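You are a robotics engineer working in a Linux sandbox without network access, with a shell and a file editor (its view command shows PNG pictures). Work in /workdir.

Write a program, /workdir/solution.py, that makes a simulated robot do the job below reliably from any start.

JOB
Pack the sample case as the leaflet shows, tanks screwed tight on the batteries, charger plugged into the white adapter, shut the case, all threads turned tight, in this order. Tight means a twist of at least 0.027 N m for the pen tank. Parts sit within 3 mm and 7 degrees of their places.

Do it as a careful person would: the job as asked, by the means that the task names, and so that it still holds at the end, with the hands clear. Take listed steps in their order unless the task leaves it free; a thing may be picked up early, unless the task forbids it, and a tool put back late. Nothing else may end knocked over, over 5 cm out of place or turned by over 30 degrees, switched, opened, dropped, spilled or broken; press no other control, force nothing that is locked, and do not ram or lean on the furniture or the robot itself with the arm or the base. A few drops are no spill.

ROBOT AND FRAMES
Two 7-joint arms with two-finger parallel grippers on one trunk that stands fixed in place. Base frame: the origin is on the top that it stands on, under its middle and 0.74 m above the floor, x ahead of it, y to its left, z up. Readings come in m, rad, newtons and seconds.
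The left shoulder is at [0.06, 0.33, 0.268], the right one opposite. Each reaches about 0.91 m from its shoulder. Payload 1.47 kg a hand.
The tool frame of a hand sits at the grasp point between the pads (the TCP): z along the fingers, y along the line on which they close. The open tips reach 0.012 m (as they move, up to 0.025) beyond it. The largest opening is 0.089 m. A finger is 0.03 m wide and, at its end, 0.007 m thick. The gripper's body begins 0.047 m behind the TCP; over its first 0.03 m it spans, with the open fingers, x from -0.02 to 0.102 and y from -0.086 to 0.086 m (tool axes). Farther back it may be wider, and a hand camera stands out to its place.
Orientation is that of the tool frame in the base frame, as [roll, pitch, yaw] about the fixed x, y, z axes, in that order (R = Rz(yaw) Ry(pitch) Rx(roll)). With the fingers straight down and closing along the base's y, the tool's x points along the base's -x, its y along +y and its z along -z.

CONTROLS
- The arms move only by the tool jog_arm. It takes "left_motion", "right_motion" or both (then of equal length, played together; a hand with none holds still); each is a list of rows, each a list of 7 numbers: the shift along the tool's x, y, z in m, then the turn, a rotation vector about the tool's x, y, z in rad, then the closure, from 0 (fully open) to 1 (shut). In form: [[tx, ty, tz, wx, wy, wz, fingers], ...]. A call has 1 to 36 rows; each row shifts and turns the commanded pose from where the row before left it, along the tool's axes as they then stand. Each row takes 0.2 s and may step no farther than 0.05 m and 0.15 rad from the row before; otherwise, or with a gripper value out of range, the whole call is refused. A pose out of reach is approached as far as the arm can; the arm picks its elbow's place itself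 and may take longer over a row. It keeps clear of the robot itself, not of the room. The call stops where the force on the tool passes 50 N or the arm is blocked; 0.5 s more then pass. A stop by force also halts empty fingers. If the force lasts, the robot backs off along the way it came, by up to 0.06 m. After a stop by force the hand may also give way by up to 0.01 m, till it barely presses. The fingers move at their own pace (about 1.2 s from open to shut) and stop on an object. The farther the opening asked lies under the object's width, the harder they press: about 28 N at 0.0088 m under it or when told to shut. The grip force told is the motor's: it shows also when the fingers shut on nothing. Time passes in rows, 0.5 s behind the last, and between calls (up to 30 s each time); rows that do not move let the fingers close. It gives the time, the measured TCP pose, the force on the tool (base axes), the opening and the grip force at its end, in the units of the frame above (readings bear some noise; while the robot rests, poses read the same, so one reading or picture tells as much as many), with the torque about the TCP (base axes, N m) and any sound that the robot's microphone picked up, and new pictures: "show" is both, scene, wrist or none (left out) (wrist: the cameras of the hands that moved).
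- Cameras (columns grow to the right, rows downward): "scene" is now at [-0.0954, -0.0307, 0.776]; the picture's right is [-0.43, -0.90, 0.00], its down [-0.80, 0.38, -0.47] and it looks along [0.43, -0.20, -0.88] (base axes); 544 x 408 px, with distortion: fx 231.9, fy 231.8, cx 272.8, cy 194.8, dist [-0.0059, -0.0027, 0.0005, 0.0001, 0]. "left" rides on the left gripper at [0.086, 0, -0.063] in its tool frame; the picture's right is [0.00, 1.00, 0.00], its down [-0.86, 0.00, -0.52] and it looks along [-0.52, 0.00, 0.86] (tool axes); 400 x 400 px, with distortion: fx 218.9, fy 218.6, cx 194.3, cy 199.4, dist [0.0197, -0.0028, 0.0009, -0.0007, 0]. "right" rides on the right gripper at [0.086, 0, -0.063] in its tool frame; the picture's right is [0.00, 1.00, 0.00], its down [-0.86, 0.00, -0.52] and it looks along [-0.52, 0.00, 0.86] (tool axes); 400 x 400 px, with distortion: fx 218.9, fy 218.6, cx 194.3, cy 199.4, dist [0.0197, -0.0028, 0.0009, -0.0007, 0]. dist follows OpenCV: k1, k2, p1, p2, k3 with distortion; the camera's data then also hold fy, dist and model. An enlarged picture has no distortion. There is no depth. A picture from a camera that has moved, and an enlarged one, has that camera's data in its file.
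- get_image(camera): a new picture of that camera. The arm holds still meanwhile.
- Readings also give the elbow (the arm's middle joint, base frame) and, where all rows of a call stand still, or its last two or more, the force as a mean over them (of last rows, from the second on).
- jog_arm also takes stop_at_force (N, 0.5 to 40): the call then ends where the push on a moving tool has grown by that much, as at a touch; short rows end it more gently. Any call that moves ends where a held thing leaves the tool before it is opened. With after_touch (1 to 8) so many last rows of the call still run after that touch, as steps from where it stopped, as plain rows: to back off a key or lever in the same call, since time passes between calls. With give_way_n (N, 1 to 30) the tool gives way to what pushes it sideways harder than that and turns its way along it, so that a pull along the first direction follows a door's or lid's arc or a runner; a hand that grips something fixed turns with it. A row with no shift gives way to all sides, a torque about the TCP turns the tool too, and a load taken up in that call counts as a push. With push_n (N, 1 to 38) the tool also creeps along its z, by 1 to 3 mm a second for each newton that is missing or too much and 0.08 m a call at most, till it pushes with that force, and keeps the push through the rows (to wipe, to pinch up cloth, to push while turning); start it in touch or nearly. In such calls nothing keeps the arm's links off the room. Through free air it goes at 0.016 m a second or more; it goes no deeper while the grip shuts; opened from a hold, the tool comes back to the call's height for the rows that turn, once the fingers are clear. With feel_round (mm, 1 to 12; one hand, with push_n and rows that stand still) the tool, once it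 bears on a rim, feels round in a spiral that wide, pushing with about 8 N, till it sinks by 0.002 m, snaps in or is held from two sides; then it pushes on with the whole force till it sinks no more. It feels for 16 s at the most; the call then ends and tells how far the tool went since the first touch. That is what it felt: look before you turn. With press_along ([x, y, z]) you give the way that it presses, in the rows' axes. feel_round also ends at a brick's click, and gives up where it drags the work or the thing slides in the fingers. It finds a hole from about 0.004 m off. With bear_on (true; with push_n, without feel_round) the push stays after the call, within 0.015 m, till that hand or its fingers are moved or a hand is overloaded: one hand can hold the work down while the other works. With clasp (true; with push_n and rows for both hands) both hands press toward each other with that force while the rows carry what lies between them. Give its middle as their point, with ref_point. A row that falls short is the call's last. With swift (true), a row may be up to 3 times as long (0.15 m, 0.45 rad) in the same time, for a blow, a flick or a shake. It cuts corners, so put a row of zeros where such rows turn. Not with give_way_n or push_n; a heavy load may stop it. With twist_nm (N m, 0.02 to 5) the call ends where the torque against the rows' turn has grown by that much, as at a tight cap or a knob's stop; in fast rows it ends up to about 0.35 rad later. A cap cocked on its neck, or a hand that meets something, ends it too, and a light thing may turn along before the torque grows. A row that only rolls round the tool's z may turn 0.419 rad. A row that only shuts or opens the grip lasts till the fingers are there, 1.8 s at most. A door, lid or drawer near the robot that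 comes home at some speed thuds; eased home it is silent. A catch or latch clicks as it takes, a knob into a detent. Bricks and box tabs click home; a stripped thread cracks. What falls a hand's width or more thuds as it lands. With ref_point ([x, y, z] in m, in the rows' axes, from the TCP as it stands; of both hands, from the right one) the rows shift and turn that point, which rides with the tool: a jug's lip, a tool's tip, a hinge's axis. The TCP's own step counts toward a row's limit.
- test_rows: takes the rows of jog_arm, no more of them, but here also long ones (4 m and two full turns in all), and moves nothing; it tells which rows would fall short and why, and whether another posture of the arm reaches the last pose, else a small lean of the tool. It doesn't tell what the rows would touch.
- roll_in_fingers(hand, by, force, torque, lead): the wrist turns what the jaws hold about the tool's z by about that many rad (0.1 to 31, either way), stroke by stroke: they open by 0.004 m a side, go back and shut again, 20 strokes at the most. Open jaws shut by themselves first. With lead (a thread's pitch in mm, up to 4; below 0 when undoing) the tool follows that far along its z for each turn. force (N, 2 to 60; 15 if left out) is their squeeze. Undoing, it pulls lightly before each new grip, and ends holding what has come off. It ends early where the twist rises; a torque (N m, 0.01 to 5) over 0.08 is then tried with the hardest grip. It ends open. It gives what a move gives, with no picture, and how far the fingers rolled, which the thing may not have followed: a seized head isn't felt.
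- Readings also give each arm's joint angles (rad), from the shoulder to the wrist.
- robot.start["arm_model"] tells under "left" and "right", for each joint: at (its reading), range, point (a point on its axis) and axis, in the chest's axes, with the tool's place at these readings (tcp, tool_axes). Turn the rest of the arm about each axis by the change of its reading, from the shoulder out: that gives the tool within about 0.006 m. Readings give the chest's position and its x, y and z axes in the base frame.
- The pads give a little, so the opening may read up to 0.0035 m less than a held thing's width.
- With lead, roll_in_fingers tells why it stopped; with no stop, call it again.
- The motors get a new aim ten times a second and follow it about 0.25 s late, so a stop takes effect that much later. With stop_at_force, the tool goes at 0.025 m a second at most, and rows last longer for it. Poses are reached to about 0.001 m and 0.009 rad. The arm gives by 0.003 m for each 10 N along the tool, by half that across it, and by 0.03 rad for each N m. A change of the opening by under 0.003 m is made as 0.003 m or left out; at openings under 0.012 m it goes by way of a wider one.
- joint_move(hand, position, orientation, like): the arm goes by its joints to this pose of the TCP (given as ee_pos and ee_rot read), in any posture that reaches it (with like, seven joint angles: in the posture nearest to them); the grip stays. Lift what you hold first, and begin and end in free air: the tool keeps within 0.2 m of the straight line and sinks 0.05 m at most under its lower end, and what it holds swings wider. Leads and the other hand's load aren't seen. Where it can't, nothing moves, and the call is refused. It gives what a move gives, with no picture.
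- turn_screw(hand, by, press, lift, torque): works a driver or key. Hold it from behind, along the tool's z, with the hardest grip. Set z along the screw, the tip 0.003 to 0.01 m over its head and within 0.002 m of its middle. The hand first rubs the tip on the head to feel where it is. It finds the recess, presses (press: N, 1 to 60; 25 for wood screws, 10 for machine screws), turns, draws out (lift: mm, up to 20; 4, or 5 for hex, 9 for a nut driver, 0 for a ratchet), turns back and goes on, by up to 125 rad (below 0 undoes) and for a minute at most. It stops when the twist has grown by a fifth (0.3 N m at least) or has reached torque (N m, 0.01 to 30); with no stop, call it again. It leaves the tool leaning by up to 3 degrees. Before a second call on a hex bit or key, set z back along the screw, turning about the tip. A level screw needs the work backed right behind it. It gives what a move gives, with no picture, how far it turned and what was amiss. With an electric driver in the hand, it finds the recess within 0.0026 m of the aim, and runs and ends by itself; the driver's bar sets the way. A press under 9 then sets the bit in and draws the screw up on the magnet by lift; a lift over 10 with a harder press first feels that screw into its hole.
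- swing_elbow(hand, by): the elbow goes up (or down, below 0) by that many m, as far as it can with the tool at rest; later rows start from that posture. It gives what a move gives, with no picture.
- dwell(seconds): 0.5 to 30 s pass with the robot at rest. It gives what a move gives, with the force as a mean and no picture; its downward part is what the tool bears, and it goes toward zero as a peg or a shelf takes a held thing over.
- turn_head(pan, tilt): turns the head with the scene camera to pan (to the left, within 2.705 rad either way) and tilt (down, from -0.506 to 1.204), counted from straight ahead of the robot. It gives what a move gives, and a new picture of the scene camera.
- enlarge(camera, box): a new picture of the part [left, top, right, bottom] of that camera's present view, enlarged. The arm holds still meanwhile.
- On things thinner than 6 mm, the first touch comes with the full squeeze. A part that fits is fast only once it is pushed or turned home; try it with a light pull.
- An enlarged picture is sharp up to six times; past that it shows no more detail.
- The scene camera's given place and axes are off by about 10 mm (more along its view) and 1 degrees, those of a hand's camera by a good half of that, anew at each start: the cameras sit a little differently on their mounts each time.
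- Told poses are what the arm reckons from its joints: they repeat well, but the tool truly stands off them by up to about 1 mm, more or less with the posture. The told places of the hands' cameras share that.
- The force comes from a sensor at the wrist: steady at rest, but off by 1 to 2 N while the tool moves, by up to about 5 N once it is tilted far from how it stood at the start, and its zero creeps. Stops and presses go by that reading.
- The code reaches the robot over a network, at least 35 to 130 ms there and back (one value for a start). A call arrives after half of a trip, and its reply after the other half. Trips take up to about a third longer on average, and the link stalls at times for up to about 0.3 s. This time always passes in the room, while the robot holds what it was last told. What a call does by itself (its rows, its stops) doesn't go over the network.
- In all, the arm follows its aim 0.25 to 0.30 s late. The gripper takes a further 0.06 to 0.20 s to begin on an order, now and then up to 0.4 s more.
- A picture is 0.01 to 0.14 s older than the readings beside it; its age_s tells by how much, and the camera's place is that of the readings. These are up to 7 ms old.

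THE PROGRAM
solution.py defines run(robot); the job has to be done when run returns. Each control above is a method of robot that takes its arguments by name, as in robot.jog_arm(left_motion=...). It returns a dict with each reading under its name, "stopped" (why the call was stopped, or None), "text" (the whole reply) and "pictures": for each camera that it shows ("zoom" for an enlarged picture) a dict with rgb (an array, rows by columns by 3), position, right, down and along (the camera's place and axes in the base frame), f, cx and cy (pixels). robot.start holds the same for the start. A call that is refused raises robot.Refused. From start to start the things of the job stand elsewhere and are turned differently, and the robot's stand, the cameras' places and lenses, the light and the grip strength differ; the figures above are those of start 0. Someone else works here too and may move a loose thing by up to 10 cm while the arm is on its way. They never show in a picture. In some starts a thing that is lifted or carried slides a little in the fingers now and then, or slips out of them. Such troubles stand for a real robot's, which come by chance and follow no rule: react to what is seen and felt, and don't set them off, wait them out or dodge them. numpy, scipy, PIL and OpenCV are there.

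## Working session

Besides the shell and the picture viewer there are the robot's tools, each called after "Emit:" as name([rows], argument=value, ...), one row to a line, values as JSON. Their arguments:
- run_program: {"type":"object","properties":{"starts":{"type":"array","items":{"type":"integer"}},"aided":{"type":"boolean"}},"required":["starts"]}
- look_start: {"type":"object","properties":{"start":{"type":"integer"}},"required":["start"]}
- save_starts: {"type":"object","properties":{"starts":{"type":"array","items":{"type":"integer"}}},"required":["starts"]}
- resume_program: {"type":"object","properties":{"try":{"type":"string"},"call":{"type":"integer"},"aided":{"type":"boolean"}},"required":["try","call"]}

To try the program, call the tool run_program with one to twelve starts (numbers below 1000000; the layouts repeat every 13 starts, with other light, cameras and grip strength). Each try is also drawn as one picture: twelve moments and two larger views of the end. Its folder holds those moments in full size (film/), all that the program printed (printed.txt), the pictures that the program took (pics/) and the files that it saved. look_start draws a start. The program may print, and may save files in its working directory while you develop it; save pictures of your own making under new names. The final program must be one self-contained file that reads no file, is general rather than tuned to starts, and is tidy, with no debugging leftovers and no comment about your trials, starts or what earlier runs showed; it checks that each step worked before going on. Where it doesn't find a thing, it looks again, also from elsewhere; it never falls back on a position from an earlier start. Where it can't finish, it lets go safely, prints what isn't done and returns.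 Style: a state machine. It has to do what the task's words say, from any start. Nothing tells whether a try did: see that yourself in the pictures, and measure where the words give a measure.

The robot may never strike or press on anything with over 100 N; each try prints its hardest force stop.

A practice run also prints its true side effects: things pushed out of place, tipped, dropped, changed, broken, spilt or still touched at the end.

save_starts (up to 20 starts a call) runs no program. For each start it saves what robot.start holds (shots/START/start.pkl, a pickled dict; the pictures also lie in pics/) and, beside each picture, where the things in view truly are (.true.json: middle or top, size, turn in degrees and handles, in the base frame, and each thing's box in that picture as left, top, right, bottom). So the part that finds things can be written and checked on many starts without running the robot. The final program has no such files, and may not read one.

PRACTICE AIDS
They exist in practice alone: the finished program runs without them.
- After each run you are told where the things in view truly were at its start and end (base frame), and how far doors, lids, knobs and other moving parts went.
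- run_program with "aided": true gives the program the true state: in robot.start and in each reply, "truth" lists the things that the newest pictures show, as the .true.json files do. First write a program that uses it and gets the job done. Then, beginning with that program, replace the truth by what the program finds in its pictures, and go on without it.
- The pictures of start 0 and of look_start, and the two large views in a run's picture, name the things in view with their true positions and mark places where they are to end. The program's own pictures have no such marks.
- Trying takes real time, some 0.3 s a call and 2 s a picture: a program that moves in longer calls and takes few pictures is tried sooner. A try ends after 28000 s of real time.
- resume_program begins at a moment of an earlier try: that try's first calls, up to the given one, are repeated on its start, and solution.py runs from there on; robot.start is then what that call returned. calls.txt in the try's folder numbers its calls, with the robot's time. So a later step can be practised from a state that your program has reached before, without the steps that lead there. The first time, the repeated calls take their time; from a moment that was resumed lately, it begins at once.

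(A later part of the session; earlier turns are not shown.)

Emit:
run_program(starts=[120,121,122,123,124,125,126,127,128,129,130,131])

```text
start 120: the program ran to its end; ended at 888 s after 584 calls; force stops 0; side effects: none; picture: runs/047_start120/film.png
truly, at the start (base frame, m): sample case middle [0.281, -0.243, 0.013], turned 84.0 degrees; white pen battery middle [0.332, -0.58, 0.02], turned 152.0 degrees; purple pen battery middle [0.288, -0.557, 0.02], turned 152.0 degrees; menthol sample bottle middle [0.214, -0.461, 0.02], turned -118.0 degrees; white mains adapter middle [0.162, -0.039, 0.02], turned 92.0 degrees; car adapter middle [0.153, 0.06, 0.02], turned -178.0 degrees; spare coil middle [0.221, 0.039, 0.02], turned 92.0 degrees; spare coil middle [0.22, 0.079, 0.02], turned 92.0 degrees; spare coil middle [0.218, 0.119, 0.02], turned 92.0 degrees; seal tin middle [0.307, 0.097, 0.014], turned 92.0 degrees; pen tank middle [0.356, -0.013, 0.02], turned -178.0 degrees; pen tank middle [0.306, -0.015, 0.02], turned -178.0 degrees; plug-in charger middle [0.236, -0.036, 0.02], turned 92.0 degrees; sample case lid middle [0.16, -0.229, 0.112], turned to 100.0 degrees (shut 0.0, open 100.0); parts board middle [0.249, 0.04, 0.009], turned 92.0 degrees; parts board middle [0.225, -0.558, 0.009], turned 62.0 degrees
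truly, at the end (base frame, m): sample case middle [0.281, -0.243, 0.013], turned 84.0 degrees; tobacco sample bottle middle [0.232, -0.338, 0.026], turned -96.0 degrees; menthol sample bottle middle [0.236, -0.301, 0.026], turned -96.0 degrees; vanilla sample bottle middle [0.239, -0.262, 0.026], turned -96.0 degrees; seal tin middle [0.242, -0.137, 0.029], turned 85.0 degrees; pen tank middle [0.345, -0.251, 0.025], turned -6.0 degrees; pen tank middle [0.313, -0.248, 0.025], turned -6.0 degrees; plug-in charger middle [0.265, -0.183, 0.027], turned 83.0 degrees; parts board middle [0.225, -0.558, 0.009], turned 62.0 degrees
truly, parts that move: sample case lid turns from 0 (shut) to 100 (open) degrees: 100 at the start, -0 to 100 on the way, -0 at the end
The case is packed and shut.

start 121: the program ran to its end; ended at 914 s after 605 calls; force stops 0; side effects: none; picture: runs/047_start121/film.png
truly, at the start (base frame, m): sample case middle [0.253, -0.228, 0.013], turned 96.0 degrees; white pen battery middle [0.307, -0.537, 0.02], turned 164.0 degrees; purple pen battery middle [0.259, -0.523, 0.02], turned 164.0 degrees; vanilla sample bottle middle [0.124, -0.59, 0.02], turned -106.0 degrees; white mains adapter middle [0.126, 0.004, 0.02], turned 84.0 degrees; car adapter middle [0.131, 0.103, 0.02], turned 174.0 degrees; seal tin middle [0.289, 0.119, 0.014], turned 84.0 degrees; pen tank middle [0.322, 0.003, 0.02], turned 174.0 degrees; pen tank middle [0.273, 0.008, 0.02], turned 174.0 degrees; plug-in charger middle [0.2, -0.003, 0.02], turned 84.0 degrees; sample case lid middle [0.136, -0.239, 0.113], turned to 97.1 degrees (shut 0.0, open 100.0); parts board middle [0.223, 0.07, 0.009], turned 84.0 degrees; parts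 board middle [0.197, -0.538, 0.009], turned 74.0 degrees
truly, at the end (base frame, m): sample case middle [0.253, -0.228, 0.013], turned 96.0 degrees; tobacco sample bottle middle [0.224, -0.331, 0.026], turned -84.0 degrees; menthol sample bottle middle [0.22, -0.294, 0.026], turned -84.0 degrees; vanilla sample bottle middle [0.217, -0.255, 0.026], turned -84.0 degrees; parts board middle [0.197, -0.538, 0.009], turned 74.0 degrees
truly, parts that move: sample case lid turns from 0 (shut) to 100 (open) degrees: 97.1 at the start, -0 to 97.3 on the way, -0 at the end
INSPECT: the coil 3 does not lie in its pocket
The case is packed and shut.

start 122: the program ran to its end; ended at 972 s after 612 calls; force stops 0; side effects: none; picture: runs/047_start122/film.png
truly, at the start (base frame, m): sample case middle [0.268, -0.283, 0.013], turned 94.0 degrees; white pen battery middle [0.319, -0.595, 0.02], turned 162.0 degrees; purple pen battery middle [0.272, -0.58, 0.02], turned 162.0 degrees; tobacco sample bottle middle [0.151, -0.594, 0.02], turned -108.0 degrees; menthol sample bottle middle [0.182, -0.499, 0.02], turned -108.0 degrees; vanilla sample bottle middle [0.135, -0.641, 0.02], turned -108.0 degrees; cherry sample bottle middle [0.166, -0.546, 0.02], turned -108.0 degrees; white mains adapter middle [0.144, -0.022, 0.02], turned 81.0 degrees; car adapter middle [0.154, 0.077, 0.02], turned 171.0 degrees; spare coil middle [0.217, 0.043, 0.02], turned 81.0 degrees; spare coil middle [0.223, 0.083, 0.02], turned 81.0 degrees; spare coil middle [0.229, 0.122, 0.02], turned 81.0 degrees; seal tin middle [0.312, 0.084, 0.014], turned 81.0 degrees; pen tank middle [0.34, -0.033, 0.02], turned 171.0 degrees; pen tank middle [0.29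, -0.025, 0.02], turned 171.0 degrees; plug-in charger middle [0.218, -0.033, 0.02], turned 81.0 degrees
truly, at the end (base frame, m): sample case middle [0.268, -0.283, 0.013], turned 94.0 degrees; tobacco sample bottle middle [0.235, -0.385, 0.026], turned -87.0 degrees; menthol sample bottle middle [0.233, -0.348, 0.026], turned -86.0 degrees; vanilla sample bottle middle [0.23, -0.31, 0.026], turned -86.0 degrees; seal tin middle [0.212, -0.186, 0.029], turned 86.0 degrees; pen tank middle [0.331, -0.281, 0.025], turned 4.0 degrees; parts board middle [0.21, -0.592, 0.009], turned 72.0 degrees
The case is packed and shut.

start 123: the program ran to its end; ended at 1076 s after 692 calls; force stops 0; side effects: none; picture: runs/047_start123/film.png
truly, at the start (base frame, m): sample case middle [0.281, -0.251, 0.013], turned 115.0 degrees; white pen battery middle [0.301, -0.567, 0.02], turned 166.0 degrees; purple pen battery middle [0.253, -0.555, 0.02], turned 166.0 degrees; menthol sample bottle middle [0.157, -0.48, 0.02], turned -104.0 degrees; white mains adapter middle [0.162, 0.0, 0.02], turned 88.0 degrees; car adapter middle [0.161, 0.099, 0.02], turned 178.0 degrees; spare coil middle [0.228, 0.112, 0.02], turned 88.0 degrees; spare coil middle [0.23, 0.152, 0.02], turned 88.0 degrees; seal tin middle [0.317, 0.124, 0.014], turned 88.0 degrees; pen tank middle [0.358, 0.011, 0.02], turned 178.0 degrees; pen tank middle [0.308, 0.013, 0.02], turned 178.0 degrees; plug-in charger middle [0.236, -0.003, 0.02], turned 88.0 degrees; sample case lid middle [0.17, -0.302, 0.112], turned to 100.0 degrees (shut 0.0, open 100.0); parts board middle [0.255, 0.071, 0.009], turned 88.0 degrees; parts board middle [0.192, -0.571, 0.009], turned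 76.0 degrees
truly, at the end (base frame, m): sample case middle [0.281, -0.251, 0.013], turned 115.0 degrees; tobacco sample bottle middle [0.288, -0.358, 0.026], turned -65.0 degrees; menthol sample bottle middle [0.271, -0.324, 0.026], turned -65.0 degrees; vanilla sample bottle middle [0.255, -0.289, 0.026], turned -65.0 degrees; seal tin middle [0.193, -0.18, 0.029], turned 113.0 degrees; pen tank middle [0.339, -0.226, 0.025], turned 25.0 degrees; pen tank middle [0.311, -0.239, 0.025], turned 25.0 degrees; parts board middle [0.192, -0.571, 0.009], turned 76.0 degrees
truly, parts that move: sample case lid turns from 0 (shut) to 100 (open) degrees: 100 at the start, -0 to 100 on the way, -0 at the end
PLACE: the coil 2 slipped out of the left hand
PICK: the right hand met something on its way to the coil 2
PICK: the coil 2 is not where it was
The case is packed and shut.

start 124: the program ran to its end; ended at 892 s after 586 calls; force stops 0; side effects: none; picture: runs/047_start124/film.png
truly, at the start (base frame, m): sample case middle [0.3, -0.206, 0.013], turned 88.0 degrees; white pen battery middle [0.353, -0.453, 0.02], turned -175.0 degrees; purple pen battery middle [0.303, -0.458, 0.02], turned -175.0 degrees; tobacco sample bottle middle [0.198, -0.519, 0.02], turned -85.0 degrees; menthol sample bottle middle [0.188, -0.42, 0.02], turned -85.0 degrees; vanilla sample bottle middle [0.203, -0.569, 0.02], turned -85.0 degrees; cherry sample bottle middle [0.193, -0.469, 0.02], turned -85.0 degrees; white mains adapter middle [0.154, 0.009, 0.02], turned 96.0 degrees; car adapter middle [0.139, 0.107, 0.02], turned -174.0 degrees; spare coil middle [0.204, 0.13, 0.02], turned 96.0 degrees; spare coil middle [0.199, 0.169,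 0.02], turned 96.0 degrees; seal tin middle [0.289, 0.154, 0.014], turned 96.0 degrees; pen tank middle [0.346, 0.048, 0.02], turned -174.0 degrees; pen tank middle [0.296, 0.042, 0.02], turned -174.0 degrees; plug-in charger middle [0.228, 0.016, 0.02], turned 96.0 degrees; sample case leaflet middle [-0.051, -0.613, 0.133], turned 87.0 degrees
truly, at the end (base frame, m): sample case middle [0.3, -0.206, 0.013], turned 88.0 degrees; tobacco sample bottle middle [0.258, -0.305, 0.026], turned -92.0 degrees; menthol sample bottle middle [0.259, -0.267, 0.026], turned -92.0 degrees; vanilla sample bottle middle [0.26, -0.229, 0.026], turned -92.0 degrees; seal tin middle [0.253, -0.103, 0.029], turned 94.0 degrees; pen tank middle [0.364, -0.21, 0.025], turned -2.0 degrees; pen tank middle [0.332, -0.209, 0.025], turned -2.0 degrees; plug-in charger middle [0.28, -0.148, 0.027], turned 88.0 degrees; parts board middle [0.252, -0.494, 0.009], turned 95.0 degrees; sample case leaflet middle [-0.051, -0.613, 0.133], turned 87.0 degrees
truly, parts that move: sample case lid turns from 0 (shut) to 100 (open) degrees: 100 at the start, -0 to 100 on the way, -0 at the end
The case is packed and shut.

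start 125: the program ran to its end; ended at 885 s after 572 calls; force stops 0; side effects: none; picture: runs/047_start125/film.png
truly, at the start (base frame, m): sample case middle [0.262, -0.259, 0.013], turned 99.0 degrees; white pen battery middle [0.402, -0.574, 0.02], turned 171.0 degrees; purple pen battery middle [0.352, -0.566, 0.02], turned 171.0 degrees; tobacco sample bottle middle [0.235, -0.6, 0.02], turned -99.0 degrees; menthol sample bottle middle [0.25, -0.501, 0.02], turned -99.0 degrees; vanilla sample bottle middle [0.227, -0.649, 0.02], turned -99.0 degrees; cherry sample bottle middle [0.242, -0.55, 0.02], turned -99.0 degrees; white mains adapter middle [0.224, -0.063, 0.02], turned 93.0 degrees; car adapter middle [0.213, 0.035, 0.02], turned -177.0 degrees; spare coil middle [0.281, 0.015, 0.02], turned 93.0 degrees; spare coil middle [0.279, 0.055, 0.02], turned 93.0 degrees; spare coil middle [0.276, 0.095, 0.02], turned 93.0 degrees; seal tin middle [0.366, 0.076, 0.014], turned 93.0 degrees; pen tank middle [0.417, -0.033, 0.02], turned -177.0 degrees; pen tank middle [0.367, -0.036, 0.02], turned -177.0 degrees; plug-in charger middle [0.298, -0.059, 0.02], turned 93.0 degrees
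truly, at the end (base frame, m): sample case middle [0.262, -0.259, 0.013], turned 99.0 degrees; tobacco sample bottle middle [0.239, -0.364, 0.026], turned -80.0 degrees; menthol sample bottle middle [0.233, -0.327, 0.026], turned -81.0 degrees; vanilla sample bottle middle [0.227, -0.289, 0.026], turned -81.0 degrees; white mains adapter middle [0.199, -0.211, 0.027], turned 99.0 degrees; car adapter middle [0.277, -0.175, 0.027], turned -171.0 degrees; spare coil middle [0.317, -0.194, 0.03], turned 13.0 degrees; spare coil middle [0.312, -0.168, 0.03], turned 12.0 degrees; spare coil middle [0.308, -0.142, 0.03], turned 12.0 degrees; seal tin middle [0.197, -0.167, 0.029], turned 102.0 degrees; pen tank middle [0.325, -0.251, 0.025], turned 9.0 degrees; pen tank middle [0.294, -0.256, 0.025], turned 9.0 degrees; plug-in charger middle [0.231, -0.206, 0.027], turned 99.0 degrees; parts board middle [0.293, -0.588, 0.009], turned 81.0 degrees
The case is packed and shut.

start 126: the program ran to its end; ended at 948 s after 602 calls; force stops 0; side effects: none; picture: runs/047_start126/film.png
truly, at the start (base frame, m): sample case middle [0.301, -0.258, 0.013], turned 77.0 degrees; purple pen battery middle [0.283, -0.538, 0.02], turned -156.0 degrees; tobacco sample bottle middle [0.203, -0.631, 0.02], turned -66.0 degrees; menthol sample bottle middle [0.162, -0.54, 0.02], turned -66.0 degrees; vanilla sample bottle middle [0.224, -0.676, 0.02], turned -66.0 degrees; cherry sample bottle middle [0.183, -0.585, 0.02], turned -66.0 degrees; white mains adapter middle [0.136, 0.028, 0.02], turned 82.0 degrees; car adapter middle [0.144, 0.127, 0.02], turned 172.0 degrees; spare coil middle [0.208, 0.094, 0.02], turned 82.0 degrees; spare coil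 middle [0.213, 0.134, 0.02], turned 82.0 degrees; spare coil middle [0.218, 0.173, 0.02], turned 82.0 degrees; seal tin middle [0.302, 0.137, 0.014], turned 82.0 degrees; pen tank middle [0.332, 0.02, 0.02], turned 172.0 degrees; pen tank middle [0.282, 0.027, 0.02], turned 172.0 degrees; plug-in charger middle [0.21, 0.018, 0.02], turned 82.0 degrees; sample case leaflet middle [-0.047, -0.612, 0.133], turned 86.0 degrees
truly, at the end (base frame, m): sample case middle [0.301, -0.258, 0.013], turned 77.0 degrees; tobacco sample bottle middle [0.24, -0.346, 0.026], turned -103.0 degrees; menthol sample bottle middle [0.249, -0.309, 0.026], turned -103.0 degrees; vanilla sample bottle middle [0.257, -0.272, 0.026], turned -103.0 degrees; cherry sample bottle middle [0.266, -0.236, 0.026], turned -103.0 degrees; seal tin middle [0.277, -0.149, 0.029], turned 69.0 degrees; pen tank middle [0.364, -0.274, 0.025], turned -13.0 degrees; pen tank middle [0.332, -0.267, 0.025], turned -13.0 degrees; plug-in charger middle [0.293, -0.195, 0.027], turned 77.0 degrees; parts board middle [0.246, -0.589, 0.009], turned 114.0 degrees; sample case leaflet middle [-0.047, -0.612, 0.133], turned 86.0 degrees
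truly, parts that move: sample case lid turns from 0 (shut) to 100 (open) degrees: 100 at the start, -0 to 100 on the way, -0 at the end
The case is packed and shut.

start 127: the program ran to its end; ended at 952 s after 597 calls; force stops 0; side effects: none; picture: runs/047_start127/film.png
truly, at the start (base frame, m): sample case middle [0.296, -0.229, 0.013], turned 74.0 degrees; white pen battery middle [0.325, -0.518, 0.02], turned -157.0 degrees; purple pen battery middle [0.279, -0.537, 0.02], turned -157.0 degrees; tobacco sample bottle middle [0.196, -0.627, 0.02], turned -67.0 degrees; menthol sample bottle middle [0.158, -0.535, 0.02], turned -67.0 degrees; vanilla sample bottle middle [0.216, -0.673, 0.02], turned -67.0 degrees; cherry sample bottle middle [0.177, -0.581, 0.02], turned -67.0 degrees; white mains adapter middle [0.166, 0.027, 0.02], turned 68.0 degrees; car adapter middle [0.199, 0.12, 0.02], turned 158.0 degrees; spare coil middle [0.267, 0.11, 0.02], turned 68.0 degrees; spare coil middle [0.282, 0.147, 0.02], turned 68.0 degrees; seal tin middle [0.354, 0.09, 0.014], turned 68.0 degrees; pen tank middle [0.353, -0.03, 0.02], turned 158.0 degrees; pen tank middle [0.307, -0.011, 0.02], turned 158.0 degrees; plug-in charger middle [0.234, -0.001, 0.02], turned 68.0 degrees; sample case leaflet middle [-0.047, -0.618, 0.133], turned 92.0 degrees
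truly, at the end (base frame, m): sample case middle [0.296, -0.229, 0.013], turned 74.0 degrees; tobacco sample bottle middle [0.23, -0.314, 0.026], turned -107.0 degrees; menthol sample bottle middle [0.24, -0.278, 0.026], turned -107.0 degrees; vanilla sample bottle middle [0.251, -0.242, 0.026], turned -106.0 degrees; seal tin middle [0.277, -0.118, 0.029], turned 51.0 degrees; pen tank middle [0.356, -0.249, 0.025], turned -16.0 degrees; pen tank middle [0.326, -0.24, 0.025], turned -16.0 degrees; parts board middle [0.24, -0.587, 0.009], turned 113.0 degrees; sample case leaflet middle [-0.047, -0.618, 0.133], turned 92.0 degrees
truly, parts that move: sample case lid turns from 0 (shut) to 100 (open) degrees: 94.6 at the start, -0 to 94.9 on the way, -0 at the end
The case is packed and shut.

start 128: the program ran to its end; ended at 867 s after 570 calls; force stops 0; side effects: none; picture: runs/047_start128/film.png
truly, at the start (base frame, m): sample case middle [0.276, -0.28, 0.013], turned 85.0 degrees; white pen battery middle [0.334, -0.551, 0.02], turned -178.0 degrees; purple pen battery middle [0.284, -0.553, 0.02], turned -178.0 degrees; tobacco sample bottle middle [0.175, -0.608, 0.02], turned -88.0 degrees; menthol sample bottle middle [0.171, -0.508, 0.02], turned -88.0 degrees; vanilla sample bottle middle [0.176, -0.658, 0.02], turned -88.0 degrees; cherry sample bottle middle [0.173, -0.558, 0.02], turned -88.0 degrees; white mains adapter middle [0.156, -0.053, 0.02], turned 105.0 degrees; car adapter middle [0.126, 0.041, 0.02], turned -165.0 degrees; spare coil middle [0.197, 0.035, 0.02], turned 105.0 degrees; spare coil middle [0.187, 0.074, 0.02], turned 105.0 degrees; spare coil middle [0.176, 0.113, 0.02], turned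 105.0 degrees; seal tin middle [0.268, 0.111, 0.014], turned 105.0 degrees; pen tank middle [0.34, 0.015, 0.02], turned -165.0 degrees; pen tank middle [0.291, 0.002, 0.02], turned -165.0 degrees; plug-in charger middle [0.228, -0.034, 0.02], turned 105.0 degrees
truly, at the end (base frame, m): sample case middle [0.276, -0.28, 0.013], turned 85.0 degrees; tobacco sample bottle middle [0.228, -0.377, 0.026], turned -95.0 degrees; menthol sample bottle middle [0.231, -0.339, 0.026], turned -95.0 degrees; vanilla sample bottle middle [0.234, -0.301, 0.026], turned -94.0 degrees; pen tank middle [0.339, -0.288, 0.025], turned -5.0 degrees; pen tank middle [0.307, -0.285, 0.025], turned -5.0 degrees; parts board middle [0.23, -0.586, 0.009], turned 92.0 degrees; sample case leaflet middle [-0.029, -0.624, 0.133], turned 89.0 degrees
The case is packed and shut.

start 129: the program ran to its end; ended at 1241 s after 756 calls; force stops 0; side effects: none; picture: runs/047_start129/film.png
truly, at the start (base frame, m): sample case middle [0.277, -0.243, 0.013], turned 90.0 degrees; white pen battery middle [0.285, -0.481, 0.02], turned -174.0 degrees; purple pen battery middle [0.235, -0.486, 0.02], turned -174.0 degrees; tobacco sample bottle middle [0.13, -0.548, 0.02], turned -84.0 degrees; menthol sample bottle middle [0.12, -0.449, 0.02], turned -84.0 degrees; vanilla sample bottle middle [0.136, -0.598, 0.02], turned -84.0 degrees; cherry sample bottle middle [0.125, -0.499, 0.02], turned -84.0 degrees; white mains adapter middle [0.14, -0.006, 0.02], turned 92.0 degrees; car adapter middle [0.131, 0.093, 0.02], turned -178.0 degrees; spare coil middle [0.199, 0.071, 0.02], turned 92.0 degrees; spare coil middle [0.198, 0.111, 0.02], turned 92.0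 degrees; spare coil middle [0.196, 0.151, 0.02], turned 92.0 degrees; seal tin middle [0.285, 0.13, 0.014], turned 92.0 degrees; pen tank middle [0.335, 0.02, 0.02], turned -178.0 degrees; pen tank middle [0.285, 0.018, 0.02], turned -178.0 degrees; plug-in charger middle [0.214, -0.003, 0.02], turned 92.0 degrees
truly, at the end (base frame, m): sample case middle [0.277, -0.243, 0.013], turned 90.0 degrees; tobacco sample bottle middle [0.238, -0.343, 0.026], turned -90.0 degrees; menthol sample bottle middle [0.238, -0.306, 0.026], turned -90.0 degrees; vanilla sample bottle middle [0.238, -0.268, 0.026], turned -89.0 degrees; seal tin middle [0.227, -0.142, 0.029], turned 93.0 degrees; pen tank middle [0.309, -0.245, 0.025], turned 0.0 degrees; parts board middle [0.184, -0.523, 0.009], turned 96.0 degrees
PLACE: the coil 1 slipped out of the right hand
PICK: the right hand is out of reach: row 1 (row 1: the arm would meet the other arm; short by 0.003 m and 0.0 rad)
PUT_DOWN: the coil 1 slipped out of the right hand
The case is packed and shut.

start 130: the program ran to its end; ended at 1004 s after 639 calls; force stops 0; side effects: none; picture: runs/047_start130/film.png
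truly, at the start (base frame, m): sample case middle [0.294, -0.224, 0.013], turned 75.0 degrees; white pen battery middle [0.31, -0.514, 0.02], turned -157.0 degrees; purple pen battery middle [0.264, -0.534, 0.02], turned -157.0 degrees; cherry sample bottle middle [0.162, -0.579, 0.02], turned -67.0 degrees; white mains adapter middle [0.178, -0.044, 0.02], turned 93.0 degrees; car adapter middle [0.168, 0.054, 0.02], turned -177.0 degrees; spare coil middle [0.236, 0.034, 0.02], turned 93.0 degrees; spare coil middle [0.234, 0.074, 0.02], turned 93.0 degrees; spare coil middle [0.232, 0.114, 0.02], turned 93.0 degrees; seal tin middle [0.321, 0.093, 0.014], turned 93.0 degrees; pen tank middle [0.372, -0.016, 0.02], turned -177.0 degrees; pen tank middle [0.322, -0.018, 0.02], turned -177.0 degrees; plug-in charger middle [0.252, -0.04, 0.02], turned 93.0 degrees; parts board middle [0.264, 0.035, 0.009], turned 93.0 degrees; sample case lid middle [0.179, -0.194, 0.113], turned to 98.0 degrees (shut 0.0, open 100.0)
truly, at the end (base frame, m): sample case middle [0.294, -0.224, 0.013], turned 75.0 degrees; tobacco sample bottle middle [0.232, -0.312, 0.026], turned -105.0 degrees; menthol sample bottle middle [0.24, -0.274, 0.026], turned -105.0 degrees; vanilla sample bottle middle [0.25, -0.238, 0.026], turned -105.0 degrees; seal tin middle [0.272, -0.114, 0.029], turned 78.0 degrees; pen tank middle [0.356, -0.242, 0.025], turned -15.0 degrees; pen tank middle [0.325, -0.234, 0.025], turned -15.0 degrees; parts board middle [0.226, -0.584, 0.009], turned 113.0 degrees; sample case leaflet middle [-0.059, -0.635, 0.133], turned 91.0 degrees
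truly, parts that move: sample case lid turns from 0 (shut) to 100 (open) degrees: 98 at the start, 98 to 98.3 on the way, 98.3 at the end
PLACE: the coil 1 slipped out of the left hand
The case is packed and shut.

start 131: the program ran to its end; ended at 932 s after 591 calls; force stops 0; side effects: none; picture: runs/047_start131/film.png
truly, at the start (base frame, m): sample case middle [0.268, -0.287, 0.013], turned 93.0 degrees; white pen battery middle [0.34, -0.525, 0.02], turned 175.0 degrees; purple pen battery middle [0.29, -0.521, 0.02], turned 175.0 degrees; tobacco sample bottle middle [0.176, -0.563, 0.02], turned -95.0 degrees; menthol sample bottle middle [0.184, -0.463, 0.02], turned -95.0 degrees; vanilla sample bottle middle [0.172, -0.613, 0.02], turned -95.0 degrees; cherry sample bottle middle [0.18, -0.513, 0.02], turned -95.0 degrees; white mains adapter middle [0.126, -0.019, 0.02], turned 97.0 degrees; car adapter middle [0.109, 0.078, 0.02], turned -173.0 degrees; spare coil middle [0.178, 0.063, 0.02], turned 97.0 degrees; spare coil middle [0.173, 0.103, 0.02], turned 97.0 degrees; spare coil middle [0.168, 0.142, 0.02], turned 97.0 degrees; seal tin middle [0.259, 0.128, 0.014], turned 97.0 degrees; pen tank middle [0.317, 0.023, 0.02], turned -173.0 degrees; pen tank middle [0.268, 0.017, 0.02], turned -173.0 degrees; plug-in charger middle [0.199, -0.01, 0.02], turned 97.0 degrees
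truly, at the end (base frame, m): sample case middle [0.268, -0.287, 0.013], turned 93.0 degrees; tobacco sample bottle middle [0.235, -0.39, 0.026], turned -87.0 degrees; menthol sample bottle middle [0.232, -0.351, 0.026], turned -87.0 degrees; vanilla sample bottle middle [0.23, -0.314, 0.026], turned -87.0 degrees; seal tin middle [0.214, -0.188, 0.029], turned 99.0 degrees; pen tank middle [0.332, -0.286, 0.025], turned 3.0 degrees; pen tank middle [0.3, -0.288, 0.025], turned 2.0 degrees; plug-in charger middle [0.244, -0.23, 0.027], turned 93.0 degrees; parts board middle [0.233, -0.547, 0.009], turned 85.0 degrees
The case is packed and shut.
```

```bash
cd /workdir; ls runs/047_start130/pics | tail -14; ls runs/047_start130/film; tail -14 runs/047_start130/calls.txt; tail -50 runs/047_start121/calls.txt | awk '{printf "%s:%s ",$1,$4}'; ls runs/047_start121/pics | tail -30 | tr '\n' ' '
```

```text
655_zoom.json
655_zoom.png
657_zoom.json
657_zoom.png
665_zoom.json
665_zoom.png
672_zoom.json
672_zoom.png
673_zoom.json
673_zoom.png
674_zoom.json
674_zoom.png
675_zoom.json
675_zoom.png
00_0s.png
01_24s.png
02_85s.png
03_108s.png
04_138s.png
05_173s.png
06_292s.png
07_411s.png
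08_510s.png
09_629s.png
10_818s.png
11_1004s.png
626 970.5 s enlarge
627 970.5 s enlarge
628 970.6 s enlarge
629 970.7 s enlarge
630 976.0 s jog_arm
631 977.6 s joint_move
632 978.9 s joint_move
633 981.3 s jog_arm
634 993.5 s jog_arm
635 996.0 s jog_arm
636 998.0 s jog_arm
637 999.6 s jog_arm
638 1002.1 s joint_move
639 1003.8 s joint_move
556:enlarge 557:enlarge 558:jog_arm 559:joint_move 560:enlarge 561:enlarge 562:enlarge 563:enlarge 564:jog_arm 565:joint_move 566:enlarge 567:enlarge 568:enlarge 569:enlarge 570:joint_move 571:joint_move 572:jog_arm 573:joint_move 574:joint_move 575:enlarge 576:enlarge 577:enlarge 578:enlarge 579:joint_move 580:joint_move 581:jog_arm 582:joint_move 583:joint_move 584:enlarge 585:jog_arm 586:joint_move 587:joint_move 588:enlarge 589:jog_arm 590:joint_move 591:joint_move 592:enlarge 593:enlarge 594:enlarge 595:enlarge 596:jog_arm 597:joint_move 598:joint_move 599:jog_arm 600:jog_arm 601:jog_arm 602:jog_arm 603:jog_arm 604:joint_move 605:joint_move 606_zoom.json 606_zoom.png 609_zoom.json 609_zoom.png 610_zoom.json 610_zoom.png 611_zoom.json 611_zoom.png 612_zoom.json 612_zoom.png 618_zoom.json 618_zoom.png 619_zoom.json 619_zoom.png 620_zoom.json 620_zoom.png 621_zoom.json 621_zoom.png 628_zoom.json 628_zoom.png 632_zoom.json 632_zoom.png 636_zoom.json 636_zoom.png 637_zoom.json 637_zoom.png 638_zoom.json 638_zoom.png 639_zoom.json 639_zoom.png 
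```

View /workdir/runs/047_start130/film.png

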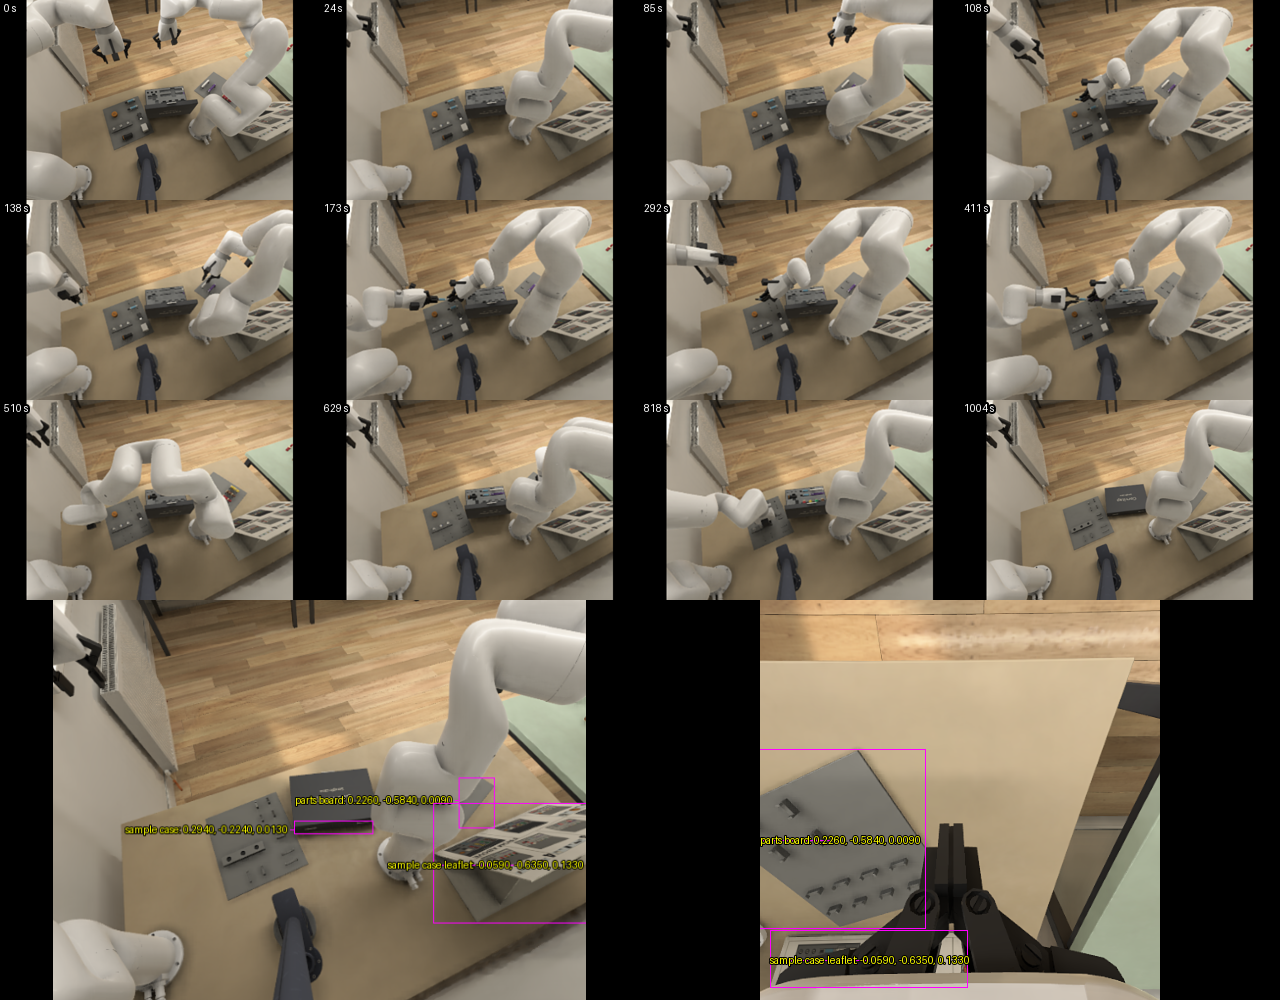

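```bash
cd /workdir; ls; ls tries 2>/dev/null | tail -20; cmp solution.py old/final_047.py && echo same
```

```text
__pycache__
dev
old
pics
runs
shots
solution.py
src
start0
same
```

```bash
cd /workdir; ls runs | tail -20; d=$(ls -d runs/047*130*); ls $d; ls $d/film; cat $d/printed.txt; tail -30 $d/calls.txt | cut -c1-220
```

```text
045_start116
045_start117
045_start118
045_start119
046_start112
046_start115
046_start116
046_start118
047_start120
047_start121
047_start122
047_start123
047_start124
047_start125
047_start126
047_start127
047_start128
047_start129
047_start130
047_start131
calls.txt
film
film.png
pics
printed.txt
solution.py
00_0s.png
01_24s.png
02_85s.png
03_108s.png
04_138s.png
05_173s.png
06_292s.png
07_411s.png
08_510s.png
09_629s.png
10_818s.png
11_1004s.png
PLACE: the coil 1 slipped out of the left hand
The case is packed and shut.
610 951.3 s enlarge
611 953.3 s jog_arm
612 953.4 s enlarge
613 954.5 s jog_arm
614 955.3 s jog_arm
615 957.6 s jog_arm
616 958.6 s jog_arm
617 960.4 s jog_arm
618 961.8 s jog_arm
619 961.9 s enlarge
620 963.3 s joint_move
621 964.7 s joint_move
622 965.5 s jog_arm
623 967.3 s joint_move
624 968.9 s joint_move
625 970.4 s joint_move
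626 970.5 s enlarge
627 970.5 s enlarge
628 970.6 s enlarge
629 970.7 s enlarge
630 976.0 s jog_arm
631 977.6 s joint_move
632 978.9 s joint_move
633 981.3 s jog_arm
634 993.5 s jog_arm
635 996.0 s jog_arm
636 998.0 s jog_arm
637 999.6 s jog_arm
638 1002.1 s joint_move
639 1003.8 s joint_move
```

```bash
cd /workdir; for s in $(seq 120 131); do d=runs/047_start$s; echo "== $s"; cat $d/printed.txt; ls $d/pics | grep -v json | tail -12 | tr '\n' ' '; echo; ls $d/film | tail -1; done
```

```text
== 120
The case is packed and shut.
565_zoom.png 568_zoom.png 581_zoom.png 588_zoom.png 596_zoom.png 597_zoom.png 599_zoom.png 611_zoom.png 615_zoom.png 616_zoom.png 617_zoom.png 618_zoom.png 
11_888s.png
== 121
INSPECT: the coil 3 does not lie in its pocket
The case is packed and shut.
611_zoom.png 612_zoom.png 618_zoom.png 619_zoom.png 620_zoom.png 621_zoom.png 628_zoom.png 632_zoom.png 636_zoom.png 637_zoom.png 638_zoom.png 639_zoom.png 
11_914s.png
== 122
The case is packed and shut.
596_zoom.png 598_zoom.png 605_zoom.png 614_zoom.png 623_zoom.png 624_zoom.png 626_zoom.png 636_zoom.png 643_zoom.png 644_zoom.png 645_zoom.png 646_zoom.png 
11_972s.png
== 123
PLACE: the coil 2 slipped out of the left hand
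PICK: the right hand met something on its way to the coil 2
PICK: the coil 2 is not where it was
The case is packed and shut.
681_zoom.png 683_zoom.png 693_zoom.png 697_zoom.png 706_zoom.png 707_zoom.png 709_zoom.png 721_zoom.png 725_zoom.png 726_zoom.png 727_zoom.png 728_zoom.png 
11_1076s.png
== 124
The case is packed and shut.
574_zoom.png 576_zoom.png 584_zoom.png 588_zoom.png 599_zoom.png 600_zoom.png 602_zoom.png 613_zoom.png 617_zoom.png 618_zoom.png 619_zoom.png 620_zoom.png 
11_892s.png
== 125
The case is packed and shut.
559_zoom.png 561_zoom.png 574_zoom.png 578_zoom.png 586_zoom.png 587_zoom.png 589_zoom.png 596_zoom.png 603_zoom.png 604_zoom.png 605_zoom.png 606_zoom.png 
11_885s.png
== 126
The case is packed and shut.
584_zoom.png 586_zoom.png 600_zoom.png 604_zoom.png 612_zoom.png 613_zoom.png 615_zoom.png 628_zoom.png 633_zoom.png 634_zoom.png 635_zoom.png 636_zoom.png 
11_948s.png
== 127
The case is packed and shut.
580_zoom.png 582_zoom.png 593_zoom.png 597_zoom.png 607_zoom.png 608_zoom.png 610_zoom.png 622_zoom.png 629_zoom.png 630_zoom.png 631_zoom.png 632_zoom.png 
11_952s.png
== 128
The case is packed and shut.
552_zoom.png 554_zoom.png 566_zoom.png 573_zoom.png 581_zoom.png 582_zoom.png 584_zoom.png 594_zoom.png 599_zoom.png 600_zoom.png 601_zoom.png 602_zoom.png 
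11_867s.png
== 129
PLACE: the coil 1 slipped out of the right hand
PICK: the right hand is out of reach: row 1 (row 1: the arm would meet the other arm; short by 0.003 m and 0.0 rad)
PUT_DOWN: the coil 1 slipped out of the right hand
The case is packed and shut.
737_zoom.png 739_zoom.png 751_zoom.png 759_zoom.png 768_zoom.png 769_zoom.png 771_zoom.png 785_zoom.png 792_zoom.png 793_zoom.png 794_zoom.png 795_zoom.png 
11_1241s.png
== 130
PLACE: the coil 1 slipped out of the left hand
The case is packed and shut.
625_zoom.png 627_zoom.png 640_zoom.png 645_zoom.png 654_zoom.png 655_zoom.png 657_zoom.png 665_zoom.png 672_zoom.png 673_zoom.png 674_zoom.png 675_zoom.png 
11_1004s.png
== 131
The case is packed and shut.
578_zoom.png 580_zoom.png 593_zoom.png 600_zoom.png 608_zoom.png 609_zoom.png 611_zoom.png 619_zoom.png 624_zoom.png 625_zoom.png 626_zoom.png 627_zoom.png 
11_932s.png
```

```bash
cd /workdir; wc -l solution.py; grep -n "def inspect" -A45 solution.py | head -120
```

```text
2428 solution.py
2388:    def inspect(self):
2389-        cell = self.cell
2390-        picture = self.finder.look_at(cell.case[:3, 3], (0.2, 0.25), heading(cell.case[:3, 0]), (15, 25, 35)).overview()
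2391-        cell.measure_case(picture)
2392-        for item in cell.items:
2393-            check_seat(cell, picture, item)
2394-        cell.sounds.clear()
2395-        self.inspected = True
2396-        return State.PLAN
2397-
2398-    def shut(self):
2399-        shut_lid(self.cell)
2400-        self.is_shut = True
2401-        return State.FINISH
2402-
2403-    def recover(self):
2404-        """Back the hands out of what they were doing. A step that fails time and again is begun with a new grip."""
2405-        again = self.troubles.count(self.troubles[-1]) % 2 == 0
2406-        for hand in self.hands:
2407-            hand.back_out()
2408-            if again and hand.set_down is None and not (hand is self.left and hand.part and hand.part.shape is TANK):
2409-                hand.set_down = []
2410-        return State.PLAN
2411-
2412-    def finish(self):
2413-        for step, hand in itertools.product((Hand.back_out, self.let_go, Hand.park), self.hands):
2414-            try:
2415-                step(hand)
2416-            except MISHAPS as trouble:
2417-                print(f"FINISH: {trouble}")
2418-        undone = [f"the {item.name} is not packed" for item in self.cell.items if not item.packed]
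2419-        undone += [] if self.is_shut else ["the case is not shut"]
2420-        print("Not done: " + "; ".join(undone) if undone else "The case is packed and shut.")
2421-
2422-    def let_go(self, hand):
2423-        if hand.part:
2424-            self.empty(hand)
2425-
2426-
2427-def run(robot):
2428-    Packer(robot).run()
```

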